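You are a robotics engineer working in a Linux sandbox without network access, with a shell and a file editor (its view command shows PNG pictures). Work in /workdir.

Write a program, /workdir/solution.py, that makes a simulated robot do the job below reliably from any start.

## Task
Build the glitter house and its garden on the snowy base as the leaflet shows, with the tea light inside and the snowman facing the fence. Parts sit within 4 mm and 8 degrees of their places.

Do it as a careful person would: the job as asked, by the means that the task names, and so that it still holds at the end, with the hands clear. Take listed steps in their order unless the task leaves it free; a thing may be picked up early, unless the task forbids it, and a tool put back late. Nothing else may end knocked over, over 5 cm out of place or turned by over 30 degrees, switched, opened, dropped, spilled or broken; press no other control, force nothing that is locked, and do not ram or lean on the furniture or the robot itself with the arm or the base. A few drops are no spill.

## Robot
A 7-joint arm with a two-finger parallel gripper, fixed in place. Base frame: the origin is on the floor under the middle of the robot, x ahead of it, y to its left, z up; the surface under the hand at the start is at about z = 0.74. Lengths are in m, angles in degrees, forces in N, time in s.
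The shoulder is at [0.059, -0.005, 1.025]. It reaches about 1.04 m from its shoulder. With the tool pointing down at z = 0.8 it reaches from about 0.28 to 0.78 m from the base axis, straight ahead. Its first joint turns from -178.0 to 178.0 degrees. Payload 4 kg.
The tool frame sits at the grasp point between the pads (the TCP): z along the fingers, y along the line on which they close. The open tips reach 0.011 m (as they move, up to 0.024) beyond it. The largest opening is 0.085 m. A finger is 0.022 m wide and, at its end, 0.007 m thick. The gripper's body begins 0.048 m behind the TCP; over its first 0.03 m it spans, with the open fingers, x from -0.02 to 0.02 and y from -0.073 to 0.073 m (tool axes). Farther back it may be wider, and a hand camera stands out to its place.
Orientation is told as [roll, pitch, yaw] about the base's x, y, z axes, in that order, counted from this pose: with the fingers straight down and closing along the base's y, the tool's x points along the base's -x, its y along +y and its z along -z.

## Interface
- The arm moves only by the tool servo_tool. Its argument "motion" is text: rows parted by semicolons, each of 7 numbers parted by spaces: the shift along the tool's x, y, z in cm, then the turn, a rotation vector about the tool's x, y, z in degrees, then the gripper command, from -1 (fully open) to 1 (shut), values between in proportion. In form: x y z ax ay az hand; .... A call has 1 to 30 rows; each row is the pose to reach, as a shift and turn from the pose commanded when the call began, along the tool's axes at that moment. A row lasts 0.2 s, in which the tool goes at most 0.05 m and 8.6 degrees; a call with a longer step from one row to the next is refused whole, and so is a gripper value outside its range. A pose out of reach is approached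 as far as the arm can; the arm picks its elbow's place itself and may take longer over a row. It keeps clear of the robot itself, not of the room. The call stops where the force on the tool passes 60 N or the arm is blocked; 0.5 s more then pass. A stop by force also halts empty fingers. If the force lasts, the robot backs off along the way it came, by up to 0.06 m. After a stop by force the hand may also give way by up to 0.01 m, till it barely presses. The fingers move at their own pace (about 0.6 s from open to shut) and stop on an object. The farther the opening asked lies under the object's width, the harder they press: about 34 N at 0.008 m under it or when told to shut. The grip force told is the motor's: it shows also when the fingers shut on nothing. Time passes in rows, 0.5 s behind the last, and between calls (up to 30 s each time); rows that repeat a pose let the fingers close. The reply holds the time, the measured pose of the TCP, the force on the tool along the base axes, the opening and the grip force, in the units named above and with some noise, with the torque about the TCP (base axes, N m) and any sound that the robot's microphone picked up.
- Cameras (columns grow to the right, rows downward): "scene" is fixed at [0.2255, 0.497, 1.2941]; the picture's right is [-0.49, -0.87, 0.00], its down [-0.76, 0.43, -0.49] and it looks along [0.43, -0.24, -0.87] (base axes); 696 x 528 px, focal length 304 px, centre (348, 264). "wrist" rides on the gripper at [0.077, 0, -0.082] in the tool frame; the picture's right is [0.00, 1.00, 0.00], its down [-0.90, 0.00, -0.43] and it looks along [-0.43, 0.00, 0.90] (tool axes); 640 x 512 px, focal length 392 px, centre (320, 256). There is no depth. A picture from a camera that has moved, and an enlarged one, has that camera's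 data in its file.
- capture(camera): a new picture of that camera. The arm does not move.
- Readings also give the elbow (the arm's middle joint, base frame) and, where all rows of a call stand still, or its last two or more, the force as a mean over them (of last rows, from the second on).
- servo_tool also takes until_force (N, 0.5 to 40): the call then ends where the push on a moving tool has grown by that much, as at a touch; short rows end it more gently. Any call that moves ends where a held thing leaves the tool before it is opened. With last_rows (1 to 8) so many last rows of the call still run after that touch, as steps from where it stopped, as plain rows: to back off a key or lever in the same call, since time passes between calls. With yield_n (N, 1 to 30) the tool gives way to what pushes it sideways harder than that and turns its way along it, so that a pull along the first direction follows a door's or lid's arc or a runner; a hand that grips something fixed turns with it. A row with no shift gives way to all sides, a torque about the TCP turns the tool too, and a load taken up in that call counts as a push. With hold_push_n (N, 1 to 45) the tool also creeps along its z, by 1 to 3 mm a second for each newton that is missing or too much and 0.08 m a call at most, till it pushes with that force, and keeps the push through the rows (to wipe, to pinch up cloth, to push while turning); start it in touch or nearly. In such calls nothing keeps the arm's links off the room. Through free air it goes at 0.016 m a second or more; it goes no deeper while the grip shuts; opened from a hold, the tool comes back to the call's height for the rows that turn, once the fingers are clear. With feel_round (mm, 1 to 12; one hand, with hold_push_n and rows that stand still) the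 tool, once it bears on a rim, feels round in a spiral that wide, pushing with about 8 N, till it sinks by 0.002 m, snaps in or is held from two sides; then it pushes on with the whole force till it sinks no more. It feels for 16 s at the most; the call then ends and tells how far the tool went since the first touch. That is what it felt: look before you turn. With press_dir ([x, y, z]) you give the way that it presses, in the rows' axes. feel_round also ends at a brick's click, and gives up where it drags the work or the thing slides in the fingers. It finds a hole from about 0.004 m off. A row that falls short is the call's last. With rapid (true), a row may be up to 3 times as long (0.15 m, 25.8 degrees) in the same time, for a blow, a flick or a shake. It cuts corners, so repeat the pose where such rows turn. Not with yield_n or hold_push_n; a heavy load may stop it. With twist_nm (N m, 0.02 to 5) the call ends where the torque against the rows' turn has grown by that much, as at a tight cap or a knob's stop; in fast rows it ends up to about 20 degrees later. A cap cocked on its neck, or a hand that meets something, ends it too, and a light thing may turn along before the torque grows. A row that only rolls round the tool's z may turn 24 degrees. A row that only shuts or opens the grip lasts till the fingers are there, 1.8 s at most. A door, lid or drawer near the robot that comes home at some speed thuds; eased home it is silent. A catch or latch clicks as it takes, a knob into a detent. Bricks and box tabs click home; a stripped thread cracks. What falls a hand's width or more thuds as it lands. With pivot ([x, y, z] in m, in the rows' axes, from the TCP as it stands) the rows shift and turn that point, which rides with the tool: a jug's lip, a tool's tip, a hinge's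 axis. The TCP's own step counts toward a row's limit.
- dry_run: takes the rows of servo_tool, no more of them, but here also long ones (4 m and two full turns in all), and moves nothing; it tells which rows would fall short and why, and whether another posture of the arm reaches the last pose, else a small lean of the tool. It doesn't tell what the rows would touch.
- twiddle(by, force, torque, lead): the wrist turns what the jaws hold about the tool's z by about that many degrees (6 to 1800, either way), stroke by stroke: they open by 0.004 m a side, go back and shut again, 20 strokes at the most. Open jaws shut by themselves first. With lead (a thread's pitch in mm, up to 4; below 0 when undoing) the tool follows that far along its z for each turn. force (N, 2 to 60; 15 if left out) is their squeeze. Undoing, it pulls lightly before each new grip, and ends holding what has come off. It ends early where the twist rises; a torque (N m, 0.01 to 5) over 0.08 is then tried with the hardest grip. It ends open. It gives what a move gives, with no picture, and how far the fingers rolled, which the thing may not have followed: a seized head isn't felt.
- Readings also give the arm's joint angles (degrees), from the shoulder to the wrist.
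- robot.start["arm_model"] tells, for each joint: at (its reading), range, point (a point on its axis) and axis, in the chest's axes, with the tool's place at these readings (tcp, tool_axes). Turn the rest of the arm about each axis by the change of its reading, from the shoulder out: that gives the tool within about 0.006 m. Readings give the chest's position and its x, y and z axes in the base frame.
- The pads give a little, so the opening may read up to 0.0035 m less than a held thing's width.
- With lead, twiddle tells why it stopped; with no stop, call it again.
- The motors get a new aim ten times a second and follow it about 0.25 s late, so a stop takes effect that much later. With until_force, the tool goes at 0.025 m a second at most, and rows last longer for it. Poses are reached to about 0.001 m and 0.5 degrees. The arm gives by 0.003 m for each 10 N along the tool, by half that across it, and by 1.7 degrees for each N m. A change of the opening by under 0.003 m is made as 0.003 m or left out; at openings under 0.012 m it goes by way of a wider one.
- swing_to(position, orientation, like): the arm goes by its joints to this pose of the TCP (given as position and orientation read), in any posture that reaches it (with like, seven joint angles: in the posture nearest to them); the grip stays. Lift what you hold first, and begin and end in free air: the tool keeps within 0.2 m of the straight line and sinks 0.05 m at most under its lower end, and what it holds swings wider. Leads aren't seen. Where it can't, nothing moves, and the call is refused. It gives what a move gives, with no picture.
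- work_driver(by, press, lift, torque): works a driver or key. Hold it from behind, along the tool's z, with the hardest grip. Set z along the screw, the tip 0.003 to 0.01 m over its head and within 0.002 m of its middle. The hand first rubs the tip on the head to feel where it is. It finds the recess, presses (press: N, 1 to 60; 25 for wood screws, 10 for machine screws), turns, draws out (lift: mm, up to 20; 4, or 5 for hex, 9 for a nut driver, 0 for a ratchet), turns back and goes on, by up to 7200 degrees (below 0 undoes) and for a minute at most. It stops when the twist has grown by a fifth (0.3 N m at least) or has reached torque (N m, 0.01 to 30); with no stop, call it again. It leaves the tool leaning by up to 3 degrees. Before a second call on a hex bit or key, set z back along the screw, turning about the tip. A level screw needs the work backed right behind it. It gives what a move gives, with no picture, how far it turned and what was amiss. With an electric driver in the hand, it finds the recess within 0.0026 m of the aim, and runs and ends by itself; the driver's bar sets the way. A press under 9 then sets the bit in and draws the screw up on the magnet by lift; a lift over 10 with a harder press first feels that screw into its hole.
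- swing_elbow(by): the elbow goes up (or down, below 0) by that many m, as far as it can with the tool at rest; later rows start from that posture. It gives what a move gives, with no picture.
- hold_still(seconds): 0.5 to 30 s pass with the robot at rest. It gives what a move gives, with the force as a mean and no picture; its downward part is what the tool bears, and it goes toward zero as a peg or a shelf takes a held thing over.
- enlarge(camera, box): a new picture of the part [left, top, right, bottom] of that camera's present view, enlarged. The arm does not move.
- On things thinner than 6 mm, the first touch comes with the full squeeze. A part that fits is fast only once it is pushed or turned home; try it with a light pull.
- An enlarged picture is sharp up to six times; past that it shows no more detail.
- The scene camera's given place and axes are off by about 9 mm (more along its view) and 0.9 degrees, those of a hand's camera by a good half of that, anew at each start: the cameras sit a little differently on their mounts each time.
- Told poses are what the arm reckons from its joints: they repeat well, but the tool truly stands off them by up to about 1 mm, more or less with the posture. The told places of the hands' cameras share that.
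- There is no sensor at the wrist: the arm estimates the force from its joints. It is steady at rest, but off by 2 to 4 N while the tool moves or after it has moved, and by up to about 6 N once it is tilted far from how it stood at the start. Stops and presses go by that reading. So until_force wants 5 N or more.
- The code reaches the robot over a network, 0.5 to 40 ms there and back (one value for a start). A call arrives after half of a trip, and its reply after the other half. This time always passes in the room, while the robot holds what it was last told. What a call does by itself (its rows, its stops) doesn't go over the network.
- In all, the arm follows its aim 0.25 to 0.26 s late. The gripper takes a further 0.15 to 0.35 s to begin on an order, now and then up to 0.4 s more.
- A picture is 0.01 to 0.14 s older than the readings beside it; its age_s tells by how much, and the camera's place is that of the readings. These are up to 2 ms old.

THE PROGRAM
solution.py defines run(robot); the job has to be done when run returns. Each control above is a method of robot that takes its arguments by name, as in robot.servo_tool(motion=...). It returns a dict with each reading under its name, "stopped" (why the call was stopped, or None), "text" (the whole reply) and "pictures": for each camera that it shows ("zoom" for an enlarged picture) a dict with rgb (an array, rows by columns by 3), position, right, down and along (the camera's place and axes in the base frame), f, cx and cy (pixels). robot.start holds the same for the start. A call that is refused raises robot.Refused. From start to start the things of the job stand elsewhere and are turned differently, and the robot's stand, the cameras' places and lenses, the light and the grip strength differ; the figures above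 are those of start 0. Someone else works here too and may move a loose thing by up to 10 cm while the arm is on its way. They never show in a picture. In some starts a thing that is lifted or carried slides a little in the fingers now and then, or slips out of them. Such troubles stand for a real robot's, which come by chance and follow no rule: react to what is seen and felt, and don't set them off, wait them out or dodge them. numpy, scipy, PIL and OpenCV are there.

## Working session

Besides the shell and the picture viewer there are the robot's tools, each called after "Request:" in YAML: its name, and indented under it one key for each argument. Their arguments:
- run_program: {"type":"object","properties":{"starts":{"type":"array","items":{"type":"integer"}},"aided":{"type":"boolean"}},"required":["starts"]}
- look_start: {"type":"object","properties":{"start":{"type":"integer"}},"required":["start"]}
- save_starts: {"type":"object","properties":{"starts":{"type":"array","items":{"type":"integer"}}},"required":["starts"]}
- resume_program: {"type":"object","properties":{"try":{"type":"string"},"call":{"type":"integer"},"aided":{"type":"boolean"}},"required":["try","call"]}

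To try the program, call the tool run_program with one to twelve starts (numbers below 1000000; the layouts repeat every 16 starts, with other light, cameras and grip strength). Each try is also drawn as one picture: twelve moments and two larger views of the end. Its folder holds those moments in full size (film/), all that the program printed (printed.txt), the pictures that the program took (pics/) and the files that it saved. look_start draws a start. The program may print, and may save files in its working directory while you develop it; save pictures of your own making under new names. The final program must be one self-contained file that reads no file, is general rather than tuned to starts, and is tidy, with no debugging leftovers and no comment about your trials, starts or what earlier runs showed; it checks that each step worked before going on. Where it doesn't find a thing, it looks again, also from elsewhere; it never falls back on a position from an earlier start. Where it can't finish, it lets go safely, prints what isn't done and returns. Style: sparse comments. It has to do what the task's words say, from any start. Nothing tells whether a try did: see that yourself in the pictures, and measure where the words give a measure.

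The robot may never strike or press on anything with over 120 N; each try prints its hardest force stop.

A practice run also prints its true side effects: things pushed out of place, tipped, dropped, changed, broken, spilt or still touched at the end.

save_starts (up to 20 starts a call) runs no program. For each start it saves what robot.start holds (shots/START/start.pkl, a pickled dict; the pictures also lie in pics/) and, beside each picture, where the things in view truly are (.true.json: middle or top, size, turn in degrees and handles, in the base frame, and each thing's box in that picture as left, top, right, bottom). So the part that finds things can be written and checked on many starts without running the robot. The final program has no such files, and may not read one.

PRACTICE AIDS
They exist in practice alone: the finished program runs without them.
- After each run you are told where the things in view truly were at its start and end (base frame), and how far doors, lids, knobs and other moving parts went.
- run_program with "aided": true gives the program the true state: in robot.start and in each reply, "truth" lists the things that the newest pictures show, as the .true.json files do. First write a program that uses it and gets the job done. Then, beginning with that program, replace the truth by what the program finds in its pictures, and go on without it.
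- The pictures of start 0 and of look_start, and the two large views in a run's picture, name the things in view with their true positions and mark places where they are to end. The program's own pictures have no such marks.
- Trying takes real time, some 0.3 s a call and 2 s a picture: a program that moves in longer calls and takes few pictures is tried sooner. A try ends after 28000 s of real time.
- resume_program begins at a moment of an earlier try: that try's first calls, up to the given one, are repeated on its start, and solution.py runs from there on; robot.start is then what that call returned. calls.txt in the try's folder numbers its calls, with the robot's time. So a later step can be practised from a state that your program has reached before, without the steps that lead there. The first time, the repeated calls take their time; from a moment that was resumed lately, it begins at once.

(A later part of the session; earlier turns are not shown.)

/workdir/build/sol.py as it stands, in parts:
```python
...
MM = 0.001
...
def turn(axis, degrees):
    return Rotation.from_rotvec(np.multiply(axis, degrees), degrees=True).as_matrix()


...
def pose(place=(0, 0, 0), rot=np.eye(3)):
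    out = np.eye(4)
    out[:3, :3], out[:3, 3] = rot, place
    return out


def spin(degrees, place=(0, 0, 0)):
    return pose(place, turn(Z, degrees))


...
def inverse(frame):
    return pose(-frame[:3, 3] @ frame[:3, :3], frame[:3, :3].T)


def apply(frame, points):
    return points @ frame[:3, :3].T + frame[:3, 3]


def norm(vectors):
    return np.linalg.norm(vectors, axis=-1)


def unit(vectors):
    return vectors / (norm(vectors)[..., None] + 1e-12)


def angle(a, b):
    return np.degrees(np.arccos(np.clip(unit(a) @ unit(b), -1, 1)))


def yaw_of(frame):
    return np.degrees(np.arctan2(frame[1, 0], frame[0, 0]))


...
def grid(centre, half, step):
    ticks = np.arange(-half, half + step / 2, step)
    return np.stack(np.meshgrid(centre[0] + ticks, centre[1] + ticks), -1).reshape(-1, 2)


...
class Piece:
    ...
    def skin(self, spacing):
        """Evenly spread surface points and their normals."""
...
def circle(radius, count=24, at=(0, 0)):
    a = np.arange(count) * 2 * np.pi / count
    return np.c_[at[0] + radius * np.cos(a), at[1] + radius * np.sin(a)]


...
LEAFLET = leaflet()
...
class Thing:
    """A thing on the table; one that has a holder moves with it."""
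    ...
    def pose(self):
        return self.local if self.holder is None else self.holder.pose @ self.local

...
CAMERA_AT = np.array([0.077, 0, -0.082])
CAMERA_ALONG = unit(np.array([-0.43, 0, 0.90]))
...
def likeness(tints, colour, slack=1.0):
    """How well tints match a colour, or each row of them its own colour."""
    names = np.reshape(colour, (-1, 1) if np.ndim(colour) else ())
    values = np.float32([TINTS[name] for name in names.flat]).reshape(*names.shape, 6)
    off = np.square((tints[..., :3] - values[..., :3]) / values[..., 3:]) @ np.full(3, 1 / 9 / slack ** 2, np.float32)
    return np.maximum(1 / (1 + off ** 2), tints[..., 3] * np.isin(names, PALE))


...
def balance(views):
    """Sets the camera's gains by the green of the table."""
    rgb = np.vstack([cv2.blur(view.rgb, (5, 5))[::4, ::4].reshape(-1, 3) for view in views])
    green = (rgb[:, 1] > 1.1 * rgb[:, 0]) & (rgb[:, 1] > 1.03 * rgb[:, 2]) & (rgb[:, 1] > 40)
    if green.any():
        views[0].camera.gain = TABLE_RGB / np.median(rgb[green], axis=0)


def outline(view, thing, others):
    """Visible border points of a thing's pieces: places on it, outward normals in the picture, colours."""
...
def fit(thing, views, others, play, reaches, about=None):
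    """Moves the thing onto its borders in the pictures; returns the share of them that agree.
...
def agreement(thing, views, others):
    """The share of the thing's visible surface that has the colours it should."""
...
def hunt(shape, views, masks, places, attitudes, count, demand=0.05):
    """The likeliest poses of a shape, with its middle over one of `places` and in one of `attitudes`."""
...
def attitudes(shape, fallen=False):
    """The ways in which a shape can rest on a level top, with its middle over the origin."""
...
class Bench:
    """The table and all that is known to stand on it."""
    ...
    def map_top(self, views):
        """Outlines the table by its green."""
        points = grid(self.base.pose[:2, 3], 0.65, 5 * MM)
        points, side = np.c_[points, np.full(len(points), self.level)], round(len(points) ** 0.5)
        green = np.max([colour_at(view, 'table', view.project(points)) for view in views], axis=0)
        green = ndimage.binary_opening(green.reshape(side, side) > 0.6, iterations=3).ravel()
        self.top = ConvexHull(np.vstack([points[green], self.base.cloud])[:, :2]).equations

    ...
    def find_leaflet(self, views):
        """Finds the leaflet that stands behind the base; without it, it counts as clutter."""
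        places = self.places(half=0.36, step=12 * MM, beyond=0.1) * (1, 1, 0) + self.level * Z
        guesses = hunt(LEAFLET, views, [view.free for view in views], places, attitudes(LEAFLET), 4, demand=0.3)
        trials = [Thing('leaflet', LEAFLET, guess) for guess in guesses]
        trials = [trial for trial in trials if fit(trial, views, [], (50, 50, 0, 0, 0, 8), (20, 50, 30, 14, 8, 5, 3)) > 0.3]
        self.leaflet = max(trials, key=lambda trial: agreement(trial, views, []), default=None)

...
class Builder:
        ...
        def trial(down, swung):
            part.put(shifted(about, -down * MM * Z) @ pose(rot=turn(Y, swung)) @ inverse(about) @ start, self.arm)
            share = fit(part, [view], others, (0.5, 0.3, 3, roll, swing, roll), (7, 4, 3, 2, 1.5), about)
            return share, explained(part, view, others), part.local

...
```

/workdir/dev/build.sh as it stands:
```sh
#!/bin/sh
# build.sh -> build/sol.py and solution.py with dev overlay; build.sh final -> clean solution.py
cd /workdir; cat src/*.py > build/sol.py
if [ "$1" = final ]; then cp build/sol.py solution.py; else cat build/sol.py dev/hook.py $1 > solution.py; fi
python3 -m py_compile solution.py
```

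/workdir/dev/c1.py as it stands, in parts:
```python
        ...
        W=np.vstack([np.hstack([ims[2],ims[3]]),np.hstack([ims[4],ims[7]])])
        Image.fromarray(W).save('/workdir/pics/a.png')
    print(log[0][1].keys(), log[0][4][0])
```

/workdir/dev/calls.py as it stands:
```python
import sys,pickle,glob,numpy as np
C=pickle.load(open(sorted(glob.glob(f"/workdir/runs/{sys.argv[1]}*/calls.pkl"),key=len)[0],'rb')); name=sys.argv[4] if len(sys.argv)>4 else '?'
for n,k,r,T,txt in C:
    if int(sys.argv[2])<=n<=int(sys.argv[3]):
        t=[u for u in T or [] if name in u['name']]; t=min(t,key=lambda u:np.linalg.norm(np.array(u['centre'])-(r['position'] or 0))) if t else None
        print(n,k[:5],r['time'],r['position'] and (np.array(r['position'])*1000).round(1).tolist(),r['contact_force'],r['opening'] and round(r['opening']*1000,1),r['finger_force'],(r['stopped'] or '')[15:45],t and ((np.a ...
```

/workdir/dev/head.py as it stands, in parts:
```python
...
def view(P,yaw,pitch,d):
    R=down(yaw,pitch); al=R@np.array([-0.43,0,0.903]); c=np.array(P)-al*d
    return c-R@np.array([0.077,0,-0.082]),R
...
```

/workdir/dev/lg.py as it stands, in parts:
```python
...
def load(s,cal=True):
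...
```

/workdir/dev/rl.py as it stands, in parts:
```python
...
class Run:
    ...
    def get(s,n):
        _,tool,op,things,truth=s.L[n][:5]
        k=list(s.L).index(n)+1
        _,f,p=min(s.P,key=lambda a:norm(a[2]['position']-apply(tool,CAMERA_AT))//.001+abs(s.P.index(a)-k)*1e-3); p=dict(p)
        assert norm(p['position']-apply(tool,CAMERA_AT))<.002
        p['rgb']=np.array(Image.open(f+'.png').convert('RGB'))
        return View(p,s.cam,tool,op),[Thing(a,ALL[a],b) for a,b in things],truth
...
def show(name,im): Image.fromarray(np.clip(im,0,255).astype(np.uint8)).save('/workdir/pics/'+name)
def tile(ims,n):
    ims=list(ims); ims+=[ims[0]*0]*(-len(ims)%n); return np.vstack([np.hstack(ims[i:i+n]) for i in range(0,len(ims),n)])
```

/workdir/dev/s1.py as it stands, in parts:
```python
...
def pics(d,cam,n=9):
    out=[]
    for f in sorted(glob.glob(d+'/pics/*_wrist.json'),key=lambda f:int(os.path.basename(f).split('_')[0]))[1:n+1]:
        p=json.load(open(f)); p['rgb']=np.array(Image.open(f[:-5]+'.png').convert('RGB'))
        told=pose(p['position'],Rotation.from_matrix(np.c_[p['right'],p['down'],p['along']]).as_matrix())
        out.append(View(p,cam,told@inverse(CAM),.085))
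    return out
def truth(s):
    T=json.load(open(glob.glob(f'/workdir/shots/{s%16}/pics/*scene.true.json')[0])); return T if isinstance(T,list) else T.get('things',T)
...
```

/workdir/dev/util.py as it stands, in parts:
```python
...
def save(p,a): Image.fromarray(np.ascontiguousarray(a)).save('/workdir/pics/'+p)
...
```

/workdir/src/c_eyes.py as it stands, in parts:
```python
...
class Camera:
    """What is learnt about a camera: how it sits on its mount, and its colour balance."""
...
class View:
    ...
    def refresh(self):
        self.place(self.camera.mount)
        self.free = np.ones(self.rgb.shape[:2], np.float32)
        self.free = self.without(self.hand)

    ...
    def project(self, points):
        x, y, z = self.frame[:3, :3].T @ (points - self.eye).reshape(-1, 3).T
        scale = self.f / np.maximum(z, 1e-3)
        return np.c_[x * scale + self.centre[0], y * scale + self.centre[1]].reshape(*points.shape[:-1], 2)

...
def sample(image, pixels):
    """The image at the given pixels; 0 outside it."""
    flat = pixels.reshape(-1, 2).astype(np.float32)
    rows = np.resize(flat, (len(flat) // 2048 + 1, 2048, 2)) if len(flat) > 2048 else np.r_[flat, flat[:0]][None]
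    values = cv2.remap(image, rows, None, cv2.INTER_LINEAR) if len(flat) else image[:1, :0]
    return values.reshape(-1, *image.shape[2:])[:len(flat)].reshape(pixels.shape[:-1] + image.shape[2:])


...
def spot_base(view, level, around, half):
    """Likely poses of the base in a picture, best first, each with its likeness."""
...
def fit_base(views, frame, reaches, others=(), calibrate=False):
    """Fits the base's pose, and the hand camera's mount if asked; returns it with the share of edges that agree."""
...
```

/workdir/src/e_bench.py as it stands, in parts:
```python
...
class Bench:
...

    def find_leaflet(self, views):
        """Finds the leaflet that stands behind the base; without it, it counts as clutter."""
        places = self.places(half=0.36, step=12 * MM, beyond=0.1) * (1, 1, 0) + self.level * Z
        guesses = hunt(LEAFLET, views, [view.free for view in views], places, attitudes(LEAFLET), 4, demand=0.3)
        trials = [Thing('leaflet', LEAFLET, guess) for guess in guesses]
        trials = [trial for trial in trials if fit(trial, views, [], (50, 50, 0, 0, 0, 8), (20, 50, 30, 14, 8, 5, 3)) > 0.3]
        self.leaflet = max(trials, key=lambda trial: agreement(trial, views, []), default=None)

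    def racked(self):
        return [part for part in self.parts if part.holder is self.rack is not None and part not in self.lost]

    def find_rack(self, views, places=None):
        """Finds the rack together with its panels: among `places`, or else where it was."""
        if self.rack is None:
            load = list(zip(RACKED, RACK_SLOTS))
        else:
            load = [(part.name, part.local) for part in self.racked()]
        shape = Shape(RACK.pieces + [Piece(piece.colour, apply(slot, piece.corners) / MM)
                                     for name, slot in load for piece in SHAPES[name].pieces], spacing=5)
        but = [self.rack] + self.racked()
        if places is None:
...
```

```bash
cd /workdir; python3 dev/calls.py 012_start30 30 41 'tea light'; python3 - <<'E'
import pickle,glob,collections
S=collections.Counter()
for f in glob.glob('/workdir/runs/01[2-5]*/calls.pkl'):
    for n,k,r,T,txt in pickle.load(open(f,'rb')):
        if r['stopped']:
            import re; S[re.sub(r'[-\d.]+','#',r['stopped'])]+=1
for s,c in S.most_common(): print(c,s)
E
grep -n 'search\|STOP\|confirm fails' runs/012_start{17,24,3}/dev.txt | cut -c1-160
```

```text
30 servo 60.5 [479.1, 83.0, 776.1] [0.1, -0.8, 0.7] 48.1 0.0  ([479, 82, 760], 0, 0.04) 
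31 servo 61.2 [479.5, 81.7, 775.8] [-0.6, 0.8, 0.0] 48.1 0.1  ([479, 82, 760], 0, 0.04) 
32 servo 62.9 [479.6, 81.7, 776.0] [-0.6, 0.8, -0.1] 36.4 16.7  ([479, 82, 760], 0, 0.04) 
33 servo 64.6 [480.0, 82.3, 792.1] [-2.5, 0.8, -2.8] 36.4 17.2  ([480, 83, 776], 0, 0.04) 
34 servo 69.4 [428.9, 351.8, 864.8] [-0.8, -1.5, -1.2] 36.4 17.5  ([428, 352, 849], 1, 0.04) 
35 servo 71.9 [417.9, 408.4, 806.6] [-3.0, -1.3, -0.7] 32.5 0.0 9: the held thing left the too ([409, 405, 765], 93, 0.04) 
36 servo 73.4 [417.9, 408.4, 806.6] [-3.2, -1.5, -0.7] 40.3 0.1  ([409, 405, 765], 93, 0.04) 
37 servo 78.1 [405.7, 404.0, 896.3] [-1.7, -0.5, -0.8] 40.3 0.0  ([409, 405, 765], 93, 0.04) 
38 servo 80.8 [399.5, 402.5, 934.8] [-1.2, -0.3, -4.4] 40.3 0.1  ([409, 405, 765], 93, 0.04) 
39 captu None None None None None  ([409, 405, 765], 93, 0.04) 
40 servo 85.3 [411.0, 425.9, 935.3] [-2.2, -0.7, -0.2] 40.3 0.0  ([409, 405, 765], 93, 0.04) 
41 captu None None None None None  ([409, 405, 765], 93, 0.04) 
118 stopped in row #: the force on the tool changed by as much as was asked; the commanded pose now lies on the row's line, as far along as the tool got
8 stopped in row #: the held thing left the tool; the commanded pose is now the measured one
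runs/012_start17/dev.txt:49:   search #233 cpu 7 q 0.01 [-3.3 0.8 12.7] yaw 0.0 tilt 0.0/0
runs/012_start17/dev.txt:50:   confirm fails blue tree 0.30
runs/012_start17/dev.txt:51:   search #257 cpu 9 q 0.05 [-3.1 0.5 12.7] yaw 0.0 tilt 0.0/0
runs/012_start17/dev.txt:53:   confirm fails blue tree 0.22
runs/012_start17/dev.txt:54:   confirm fails blue tree 0.29
runs/012_start17/dev.txt:55:   !search: it was not found
runs/012_start17/dev.txt:57:   search #313 cpu 6 q 0.02 [-2.8 0.3 12.7] yaw 0.0 tilt 0.0/0
runs/012_start17/dev.txt:58:   confirm fails blue tree 0.31
runs/012_start17/dev.txt:59:   !search: it was not found
runs/012_start17/dev.txt:68:      #372 STOP stopped in row 4: the held thing left the tool; the commanded pose is  F [-0.1 0.1 -1.0]
runs/012_start17/dev.txt:69:      #376 STOP stopped in row 4: the held thing left the tool; the commanded pose is  F [-0.1 0.1 -1.0]
runs/012_start17/dev.txt:70:      #378 STOP stopped in row 4: the held thing left the tool; the commanded pose is  F [-0.1 0.1 -1.1]
runs/012_start17/dev.txt:79:   confirm fails green tree 0.01
runs/012_start17/dev.txt:81:   confirm fails green tree 0.02
runs/012_start17/dev.txt:82:   search #424 cpu 8 q 0.01 [1.7 1.1 -1.1] yaw 0.0 tilt 104.2/101
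runs/012_start3/dev.txt:38:   confirm fails roof 0.00
runs/012_start3/dev.txt:39:   search #198 cpu 0 q 0.90 [0.5 -0.4 0.9] yaw 0.6 tilt 0.0/0
runs/012_start3/dev.txt:54:      #267 STOP stopped in row 4: the held thing left the tool; the commanded pose is  F [0.1 -1.3 -1.6]
runs/012_start3/dev.txt:61:      #296 STOP stopped in row 4: the held thing left the tool; the commanded pose is  F [-0.7 -1.8 0.2]
runs/012_start3/dev.txt:64:   !search: it was not found
runs/012_start3/dev.txt:65:   !search: it was not found
runs/012_start3/dev.txt:66:   !search: it was not found
```

```bash
cd /workdir
python3 - <<'E'
import json,glob,numpy as np
for s in range(16):
    T={}
    for f in glob.glob(f'/workdir/shots/{s}/pics/*.true.json'):
        d=json.load(open(f)); d=d if isinstance(d,list) else d.get('things',d)
        for u in d: T[(u['name'],tuple(np.round(u['centre'],2)))]=u
    T=list(T.values()); r=[u for u in T if u['name']=='wall stand']
    if not r: print(s,'no rack'); continue
    r=r[0]; a=np.radians(r['yaw']); R=np.array([[np.cos(a),np.sin(a)],[-np.sin(a),np.cos(a)]])
    print(s,sorted([(int(round((R@(np.array(u['centre'])-r['centre'])[:2])[1]*1000)),u['name'][:4],int(round(u['yaw']-r['yaw']))%360) for u in T if any(k in u['name'] for k in('gable','low wall','fence'))]), [u['name'] for u in T if not any(k in u['name'] for k in('gable','wall','fence','tree','tea','snow','lamp','present','roof'))])
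E
cat dev/s2.py | head -40
```

```text
0 no rack
1 no rack
2 [(-115, 'pick', 0), (-69, 'pick', 0), (-23, 'low ', 0), (23, 'low ', 0), (69, 'door', 0), (115, 'wind', 0)] []
3 no rack
4 [(-116, 'pick', 0), (-70, 'pick', 0), (-24, 'low ', 0), (22, 'low ', 0), (68, 'door', 0), (115, 'wind', 0)] []
5 no rack
6 [(-114, 'pick', 0), (-69, 'pick', 0), (-22, 'low ', 0), (23, 'low ', 0), (70, 'door', 0), (116, 'wind', 0)] []
7 [(-115, 'pick', 0), (-69, 'pick', 0), (-23, 'low ', 0), (22, 'low ', 0), (69, 'door', 0), (115, 'wind', 0)] []
8 [(-115, 'pick', 0), (-69, 'pick', 0), (-22, 'low ', 0), (23, 'low ', 0), (69, 'door', 0), (115, 'wind', 0)] []
9 [(-115, 'pick', 0), (-69, 'pick', 0), (-23, 'low ', 0), (23, 'low ', 0), (69, 'door', 0), (115, 'wind', 0)] []
10 [(-114, 'pick', 0), (-69, 'pick', 0), (-23, 'low ', 0), (24, 'low ', 0), (70, 'door', 0), (115, 'wind', 0)] []
11 [(-115, 'pick', 0), (-69, 'pick', 0), (-23, 'low ', 0), (23, 'low ', 0), (69, 'door', 0), (115, 'wind', 0)] []
12 [(-115, 'pick', 0), (-68, 'pick', 0), (-23, 'low ', 0), (23, 'low ', 0), (70, 'door', 0), (115, 'wind', 0)] []
13 [(-115, 'pick', 0), (-69, 'pick', 0), (-23, 'low ', 0), (23, 'low ', 0), (69, 'door', 0), (115, 'wind', 0)] []
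14 [(-115, 'pick', 0), (-69, 'pick', 0), (-23, 'low ', 0), (23, 'low ', 0), (69, 'door', 0), (115, 'wind', 0)] []
15 no rack
from s1 import *
import cProfile,pstats
def go(s):
    cam=Camera(); V=pics(f'/workdir/runs/010_start{s}',cam); b=[t for t in truth(s) if t['name']=='snowy base'][0]
    f,l=spot_base(V[0],.74,b['centre'],.2)[0]
    f,q=fit_base(V[:1],f,(9,7,5,4,3),calibrate=True); balance(V[:6]); f,q=fit_base(V,f,(9,7,5,4,3,2),calibrate=True)
    for v in V: v.refresh()
    t=[time.process_time()]
    def lap(): t.append(time.process_time()); return round(t[-1]-t[-2],1)
    bench=Bench(f); bench.map_top(V[:6]); bench.find_leaflet(V[:6]); o=[lap()]; bench.map_clutter(V[:6]); o.append(lap())
    bench.find_rack(V,bench.places(step=.01)); o.append(lap()); places=bench.places()
    for part in sorted(bench.lost,key=lambda p:(-p.shape.radius,p.name)):
        if not part.shape.panel: bench.find(part,V,places,fallen=False,least=.28); o.append(lap())
    T=truth(s); e=[]
    for p in bench.parts:
        c=[u for u in T if NAMES.get(u['name'],u['name'])==p.name]
        e.append('LOST' if p in bench.lost else round(min(norm(p.middle[:2]-u['centre'][:2]) for u in c)*1000) if c else '?')
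    print(s,o,len(places),e,bench.leaflet is not None,'MB',resource.getrusage(0).ru_maxrss//1024)
if len(sys.argv)==2:
    cProfile.run('go(int(sys.argv[1]))','/tmp/prof'); pstats.Stats('/tmp/prof').sort_stats('tottime').print_stats(12)
else:
    for s in sys.argv[1:]: go(int(s))
```

```bash
cd /workdir; dev/build.sh; cat dev/s1.py | head -20; cat > dev/lf.py <<'E'
from s1 import *
ims=[]
for s in (2,3,5,9,15,17,24,30):
    cam=Camera(); V=pics(f'/workdir/runs/010_start{s}',cam); b=[t for t in truth(s) if t['name']=='snowy base'][0]
    f,l=spot_base(V[0],.74,b['centre'],.2)[0]
    f,q=fit_base(V[:1],f,(9,7,5,4,3),calibrate=True); balance(V[:6]); f,q=fit_base(V,f,(9,7,5,4,3,2),calibrate=True)
    for v in V: v.refresh()
    bench=Bench(f); bench.map_top(V[:6]); bench.find_leaflet(V[:6]); L=bench.leaflet
    u,w=np.meshgrid(np.linspace(-.21,.21,420),np.linspace(1,0,325))
    P=apply(L.pose,np.stack([u,w*.189,w*.265],-1))
    best=max(V,key=lambda v:(sample(v.free,v.project(P))>0).mean()*abs(unit(L.middle-v.eye)@L.pose[:3,:3]@unit(np.array([0,.265,-.189])))**.3)
    im=sample(best.rgb,best.project(P)); im=np.clip(im*230/np.percentile(im,90),0,255).astype(np.uint8).copy(); cv2.putText(im,str(s),(3,20),0,.7,(255,0,0)); ims.append(im)
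Image.fromarray(np.vstack([np.hstack(ims[:4]),np.hstack(ims[4:])])).save('/workdir/pics/a.png')
E
cd dev; python3 lf.py
```

```text
from rl import *
import glob,resource
CAM=pose(CAMERA_AT,np.c_[Y,np.cross(CAMERA_ALONG,Y),CAMERA_ALONG])
def pics(d,cam,n=9):
    out=[]
    for f in sorted(glob.glob(d+'/pics/*_wrist.json'),key=lambda f:int(os.path.basename(f).split('_')[0]))[1:n+1]:
        p=json.load(open(f)); p['rgb']=np.array(Image.open(f[:-5]+'.png').convert('RGB'))
        told=pose(p['position'],Rotation.from_matrix(np.c_[p['right'],p['down'],p['along']]).as_matrix())
        out.append(View(p,cam,told@inverse(CAM),.085))
    return out
def truth(s):
    T=json.load(open(glob.glob(f'/workdir/shots/{s%16}/pics/*scene.true.json')[0])); return T if isinstance(T,list) else T.get('things',T)
if __name__=='__main__':
  for s in map(int,sys.argv[1:]):
    cam=Camera(); V=pics(f'/workdir/runs/010_start{s}',cam); b=[t for t in truth(s) if t['name']=='snowy base'][0]
    def rep(tag,f,q): print(s,tag,round(q,2),(f[:3,3]-(*b['centre'][:2],.74))*1000,cam.mount[:3,3]*1000,rotvec(cam.mount[:3,:3]),round(time.process_time()))
    f,l=spot_base(V[0],.74,b['centre'],.2)[0]
    f,q=fit_base(V[:1],f,(9,7,5,4,3),calibrate=True); rep('first',f,q)
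    balance(V[:6]); f,q=fit_base(V[:6],f,(9,7,5,4,3,2),calibrate=True); rep('sweep',f,q)
    f,q=fit_base(V,f,(5,4,3,2,2),calibrate=True); rep('all',f,q)
```

View /workdir/pics/a.png

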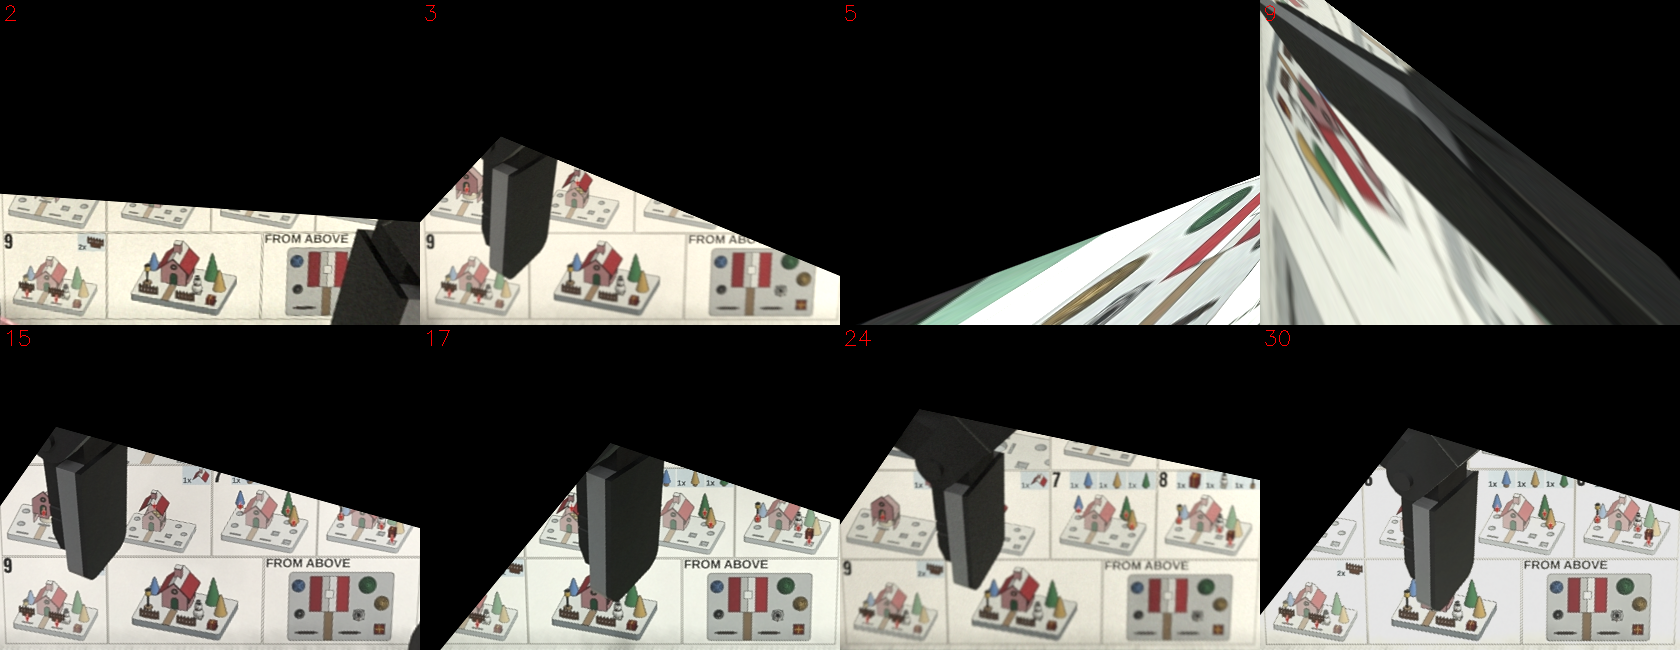

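```bash
cd /workdir/dev; cat > lf2.py <<'E'
from s1 import *
ims=[]
for s in map(int,sys.argv[1:]):
    cam=Camera(); V=pics(f'/workdir/runs/010_start{s}',cam); b=[t for t in truth(s) if t['name']=='snowy base'][0]
    f,l=spot_base(V[0],.74,b['centre'],.2)[0]
    f,q=fit_base(V[:1],f,(9,7,5,4,3),calibrate=True); balance(V[:6]); f,q=fit_base(V,f,(9,7,5,4,3,2),calibrate=True)
    for v in V: v.refresh()
    bench=Bench(f); bench.map_top(V[:6]); bench.find_leaflet(V[:6]); L=bench.leaflet
    r=inverse(f)@L.pose; print(s,r[:3,3]*1000,yaw_of(r),'base',f[:3,3]*1000,yaw_of(f),'leaf',L.pose[:3,3]*1000,yaw_of(L.pose))
    if s in(5,9):
      for v in V[:4]:
        im=v.rgb.astype(np.uint8).copy(); p,n,c=outline(v,L,[])
        for u in v.project(apply(L.pose,p)): cv2.circle(im,tuple(u.astype(int).tolist()),3,(255,0,0),-1)
        ims.append(cv2.resize(im,None,fx=.55,fy=.55,interpolation=cv2.INTER_AREA))
show('a.png',tile(ims,4))
E
python3 lf2.py 2 3 5 9 15 17 24 30
```

```text
2 [  16.6 -148.5    0. ] 175.72174635796807 base [472.1 418.3 740.6] 140.31829474953636 leaf [554.2 543.2 740.6] -43.95995889249559
3 [ 24.3 121.6   0. ] 1.010308773261539 base [518.1 395.8 740.3] -42.78331353169474 leaf [618.6 468.5 740.3] -41.773004758433196
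5 [251.6 247.2   0. ] -154.03666189261907 base [478.5 466.8 740.2] -44.18612896273602 leaf [831.2 468.7 740.2] 161.7772091446449
9 [299.1  34.7   0. ] 55.470113241297796 base [583.9 162.4 741.1] -2.014037092223274 leaf [884.  186.6 741.1] 53.45607614907452
15 [  9.7 129.6   0. ] -10.0184606573549 base [560.3 476.4 740.4] -38.15677106957711 leaf [648.  572.4 740.4] -48.17523172693202
17 [-214.     5.6    0. ] 91.4390135098549 base [406.2 318.3 740.4] -136.35956918012926 leaf [564.9 461.9 740.4] -44.920555670274354
24 [226. -28.   0.] -82.09962941169717 base [309.8 337.6 741.1] 36.38080805738372 leaf [508.4 449.1 741.1] -45.71882135431344
30 [ 31.4 166.7   0. ] 0.5713422180552439 base [414.9 371.1 740.5] -45.057546971917766 leaf [555.  466.7 740.5] -44.48620475386252
```

View /workdir/pics/a.png

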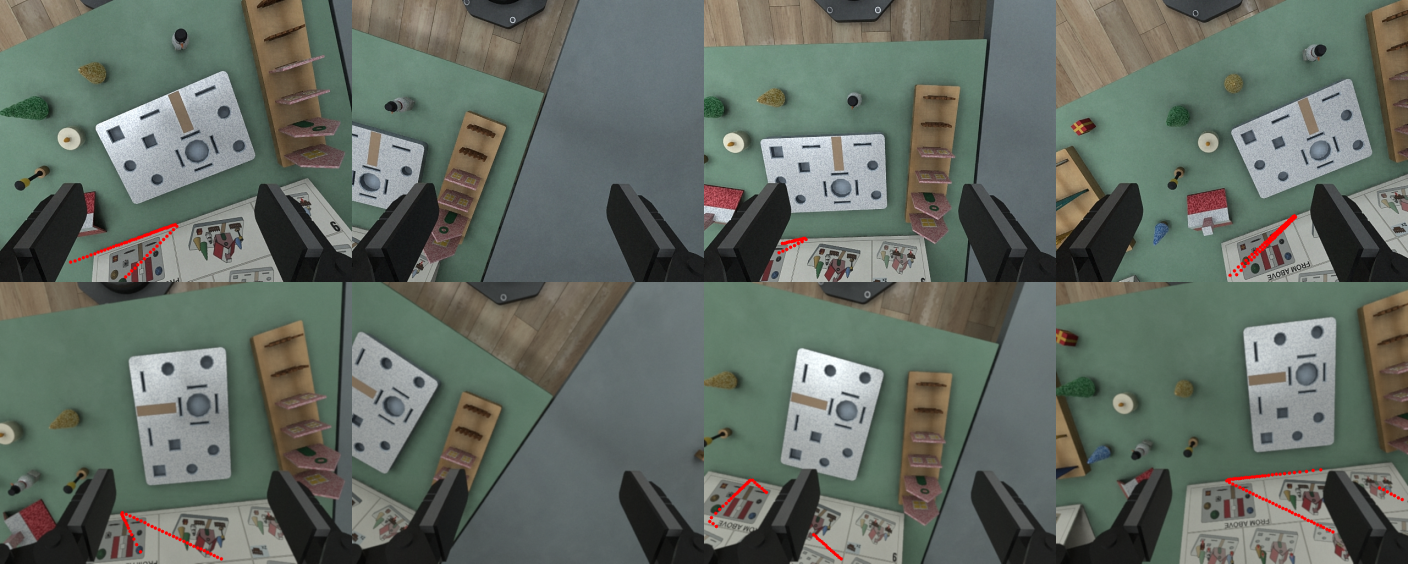

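```bash
cd /workdir/dev; cat > lf3.py <<'E'
from s1 import *
for s in map(int,sys.argv[1:]):
    cam=Camera(); V=pics(f'/workdir/runs/010_start{s}',cam); b=[t for t in truth(s) if t['name']=='snowy base'][0]
    f,l=spot_base(V[0],.74,b['centre'],.2)[0]
    f,q=fit_base(V[:1],f,(9,7,5,4,3),calibrate=True); balance(V[:6]); f,q=fit_base(V,f,(9,7,5,4,3,2),calibrate=True)
    for v in V: v.refresh()
    views=V[:6]; self=Bench(f); self.map_top(views)
    places = self.places(half=0.36, step=12 * MM, beyond=0.1) * (1, 1, 0) + self.level * Z
    bearing=np.degrees(np.arctan2(f[1,3],f[0,3]-.06))
    att=[a for a in attitudes(LEAFLET) if angle(a[:3,1],f[:3,3]*(1,1,0))<45]
    guesses = hunt(LEAFLET, views, [view.free for view in views], places, att, 4, demand=0.3)
    for g in guesses:
        t=Thing('leaflet',LEAFLET,g); a=fit(t, views, [], (50, 50, 0, 0, 0, 8), (20, 50, 30, 14, 8, 5, 3))
        print(s,g[:2,3]*1000,round(yaw_of(g)),'->',t.pose[:2,3]*1000,round(yaw_of(t.pose)),round(a,2),round(agreement(t,views,[]),2))
    if s in (5,9):
        v=V[0]; px=np.array([[450.,490],[330,470],[400,500]]); print(sample(v.tints,px)*100)
E
python3 lf3.py 2 5 9 24
```

```text
2 [556.4 557.7] -48 -> [554.2 543.2] -44 0.76 0.86
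2 [556.4 557.7] -48 -> [554.2 543.2] -44 0.76 0.86
2 [556.4 557.7] -48 -> [554.2 543.2] -44 0.76 0.86
2 [477.1 612.9] -44 -> [491.1 601.5] -44 0.57 0.79
5 [614.4 492.4] -12 -> [631.2 508.1] -14 0.08 0.6
5 [609.1 515.2] -8 -> [643.3 532.6] -6 0.06 0.6
5 [490.5 624.7] -84 -> [500.3 628.9] -88 0.06 0.53
5 [517.5 604.1] -20 -> [523.2 637.7] -45 0.54 0.7
[[-10.7 -13.8 456.3   0. ]
 [ -9.  -15.5 495.7   0. ]
 [ -9.1 -14.7 496.1   0. ]]
9 [763.4 249.8] -92 -> [760.8 228.3] -91 0.52 0.81
9 [763.4 249.8] -92 -> [760.8 228.3] -91 0.52 0.81
9 [763.4 249.8] -92 -> [760.8 228.3] -91 0.52 0.81
9 [751.9 200.3] -84 -> [760.9 228.1] -91 0.54 0.81
[[ -9.3 -15.5 501.5   0. ]
 [ -9.4 -15.8 494.1   0. ]
 [ -9.  -15.7 497.3   0. ]]
24 [514.1 453. ] -48 -> [508.4 449.1] -46 0.72 0.87
24 [514.1 453. ] -48 -> [508.4 449.1] -46 0.72 0.87
24 [541.8 475.7] -56 -> [528.1 468.6] -55 0.15 0.87
24 [541.8 475.7] -56 -> [528.1 468.6] -55 0.15 0.87
```

```bash
cd /workdir; python3 - <<'E'
import re
p='src/e_bench.py'; s=open(p).read()
a=s.index('    def find_leaflet'); b=s.index('    def racked')
s=s[:a]+'''    def find_leaflet(self, views):
        """Finds the leaflet that leans back behind the base; without it, it counts as clutter."""
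        page = LEAFLET.skin[LEAFLET.normals[:, 2] > 0.5][::12]
        maps = [cv2.blur((likeness(view.tints, 'paper') - likeness(view.tints, 'table') - 0.15) * view.free, (9, 9))
                for view in views]

        def cover(rot, places):
            points = places[:, None] + page @ rot.T
            return sum(sample(image, view.project(points)).sum(1) for view, image in zip(views, maps))

        middle = self.base.pose[:3, 3]
        places, guesses = np.insert(grid(middle, 0.36, 0.018), 2, self.level, axis=1), []
        for yaw in np.degrees(np.arctan2(-middle[0], middle[1])) + np.arange(-60, 61, 4):
            scores = cover(turn(Z, yaw), places)
            guesses.append((scores.max(), spin(yaw, places[scores.argmax()])))
        trials = [Thing('leaflet', LEAFLET, guess) for _, guess in sorted(guesses, key=lambda pair: -pair[0])[:3]]
        trials = [trial for trial in trials if fit(trial, views, [], (30, 30, 0, 0, 0, 5), (30, 14, 8, 5, 3)) > 0.3]
        self.leaflet = max(trials, key=lambda trial: cover(trial.pose[:3, :3], trial.pose[None, :3, 3]), default=None)

'''+s[b:]
open(p,'w').write(s)
E
dev/build.sh; cd dev; time python3 lf2.py 2 3 5 9 15 17 24 30 | cut -c1-200 | sed 's/.*base/base/'
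```

```text
base [472.1 418.3 740.6] 140.31829474953636 leaf [554.2 543.2 740.6] -43.95991426835059
base [518.1 395.8 740.3] -42.78331353169474 leaf [618.6 468.5 740.3] -41.7726045361215
base [478.5 466.8 740.2] -44.18612896273602 leaf [603.  562.3 740.2] -44.96573424040005
base [583.9 162.4 741.1] -2.014037092223274 leaf [761.7 145.9 741.1] -90.95937202510929
base [560.3 476.4 740.4] -38.15677106957711 leaf [648.2 572.3 740.4] -48.17395562363667
base [406.2 318.3 740.4] -136.35956918012926 leaf [564.9 461.9 740.4] -44.92013753940725
base [309.8 337.6 741.1] 36.38080805738372 leaf [508.4 449.1 741.1] -45.71787811956795
base [414.9 371.1 740.5] -45.057546971917766 leaf [555.  466.7 740.5] -44.48647800662982
real	0m24.803s
user	0m28.202s
sys	0m1.402s
```

View /workdir/pics/a.png

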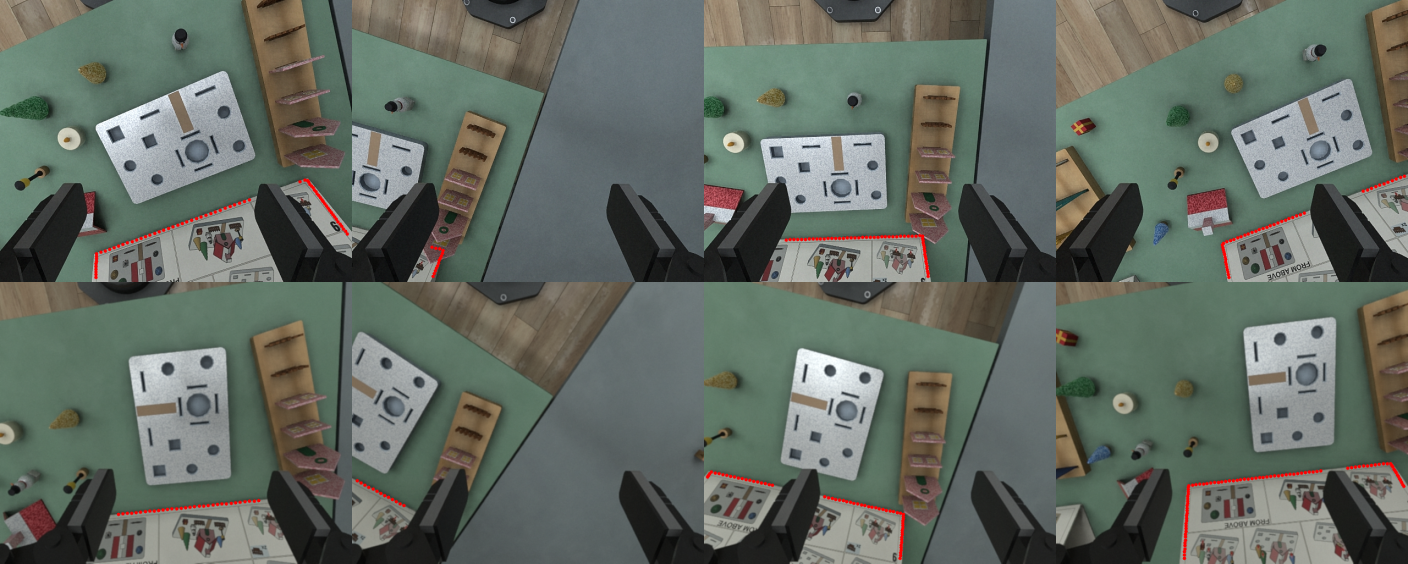

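```bash
cd /workdir/dev; cat > dg.py <<'E'
from rl import *
ims=[]
for run in ('012_start24','012_start3'):
    R=Run(run); c={-1:[],1:[]}
    for n,l in R.L.items():
        g=[b for a,b in l[3] if a=='door gable']
        if not g or n<20: continue
        eye=apply(l[1],CAMERA_AT); e=apply(inverse(g[0]),eye)-(0,0,.05)
        ax=apply(inverse(l[1]),apply(g[0],np.array([0,0,.05])))-CAMERA_AT
        if angle(ax,CAMERA_ALONG)<30: c[int(np.sign(e[1]))].append((abs(e[1])/norm(e)**2,n))
    for s in (-1,1):
        for _,n in sorted(c[s])[::-1][:2]:
            v,th,_=R.get(n); g=[t for t in th if t.name=='door gable'][0]
            u,w=np.meshgrid(np.linspace(-.04,.04,200),np.linspace(.095,0,238))
            im=np.clip(1.4*sample(v.rgb,v.project(apply(g.pose,np.stack([u,0*u+s*.0015,w],-1)))),0,255).astype(np.uint8).copy(); cv2.putText(im,f'{s} #{n}',(3,14),0,.5,(255,255,0)); ims.append(im)
show('a.png',tile(ims,8))
E
python3 dg.py
```

```text
Traceback (most recent call last):
  File "/workdir/dev/dg.py", line 10, in <module>
    if angle(ax,CAMERA_ALONG)<30: c[int(np.sign(e[1]))].append((abs(e[1])/norm(e)**2,n))
                                  ~^^^^^^^^^^^^^^^^^^^^
KeyError: 0
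```

View /workdir/pics/a.png

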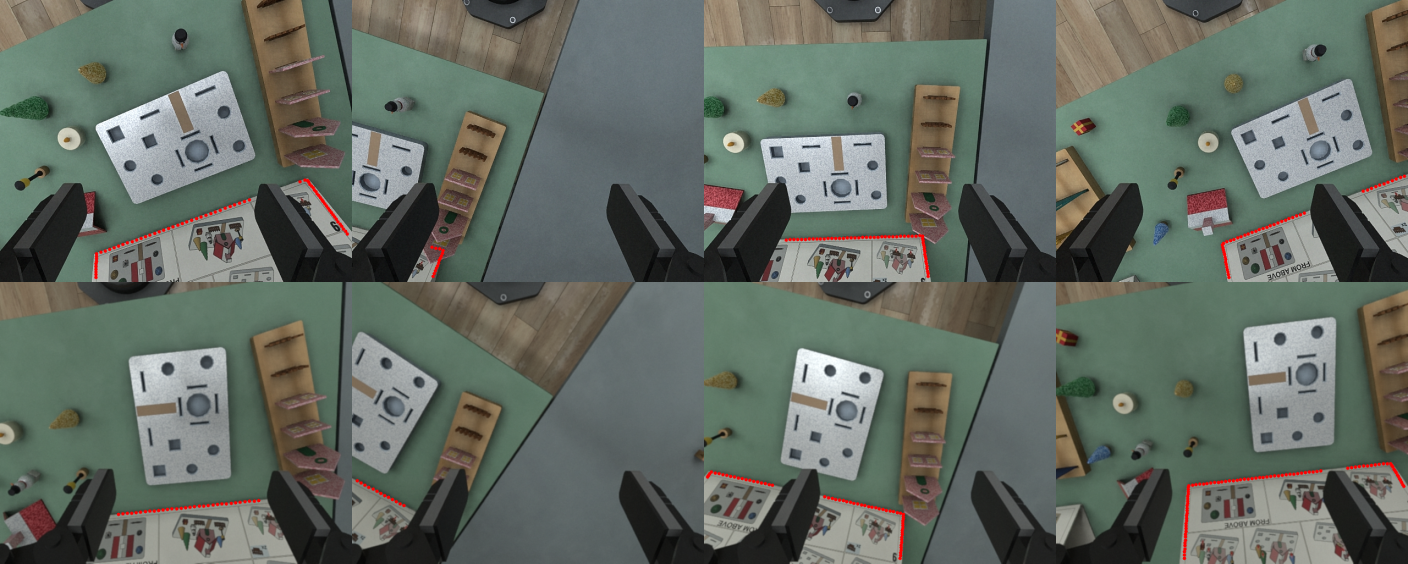

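```bash
cd /workdir/dev; sed -i 's/int(np.sign(e\[1\]))/1 if e[1]>0 else -1/' dg.py; python3 dg.py && cp ../pics/a.png ../pics/b.png
```

```text
(no output)
```

View /workdir/pics/b.png

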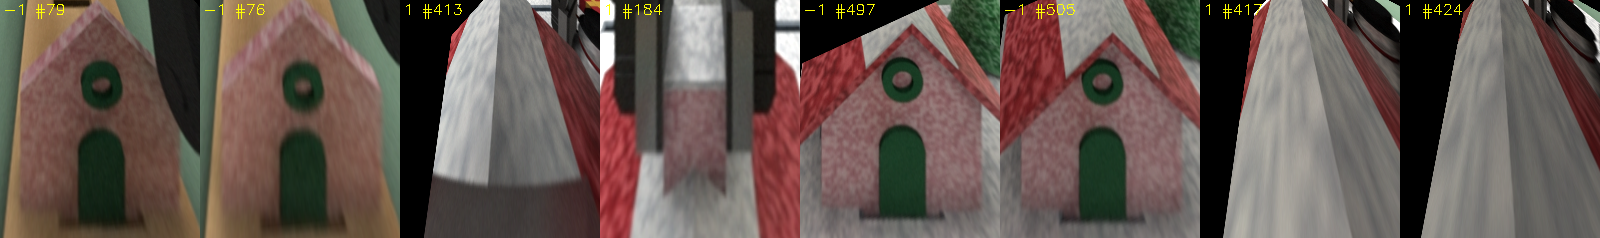

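```bash
cd /workdir/dev; cat > dg.py <<'E'
from rl import *
ims=[]
for run in ('012_start24','012_start3','012_start17','012_start30'):
    R=Run(run); c=[]; G=[b for n,l in R.L.items() for a,b in l[3] if a=='door gable'][1]
    for n,l in R.L.items():
        if n>125: continue
        e=apply(inverse(G),apply(l[1],CAMERA_AT))-(0,0,.05)
        ax=apply(inverse(l[1]),apply(G,np.array([0,0,.05])))-CAMERA_AT
        if angle(ax,CAMERA_ALONG)<38 and e[1]>0: c.append((abs(e[1])/norm(e)**2,n))
    for _,n in sorted(c)[::-1][:2]:
        v,th,_=R.get(n); u,w=np.meshgrid(np.linspace(-.04,.04,160),np.linspace(.095,0,190))
        im=np.clip(1.4*sample(v.rgb,v.project(apply(G,np.stack([u,0*u+.0015,w],-1)))),0,255).astype(np.uint8).copy(); cv2.putText(im,f'#{n}',(3,14),0,.5,(255,255,0)); ims.append(im)
show('b.png',tile(ims,8))
E
python3 dg.py
```

```text
(no output)
```

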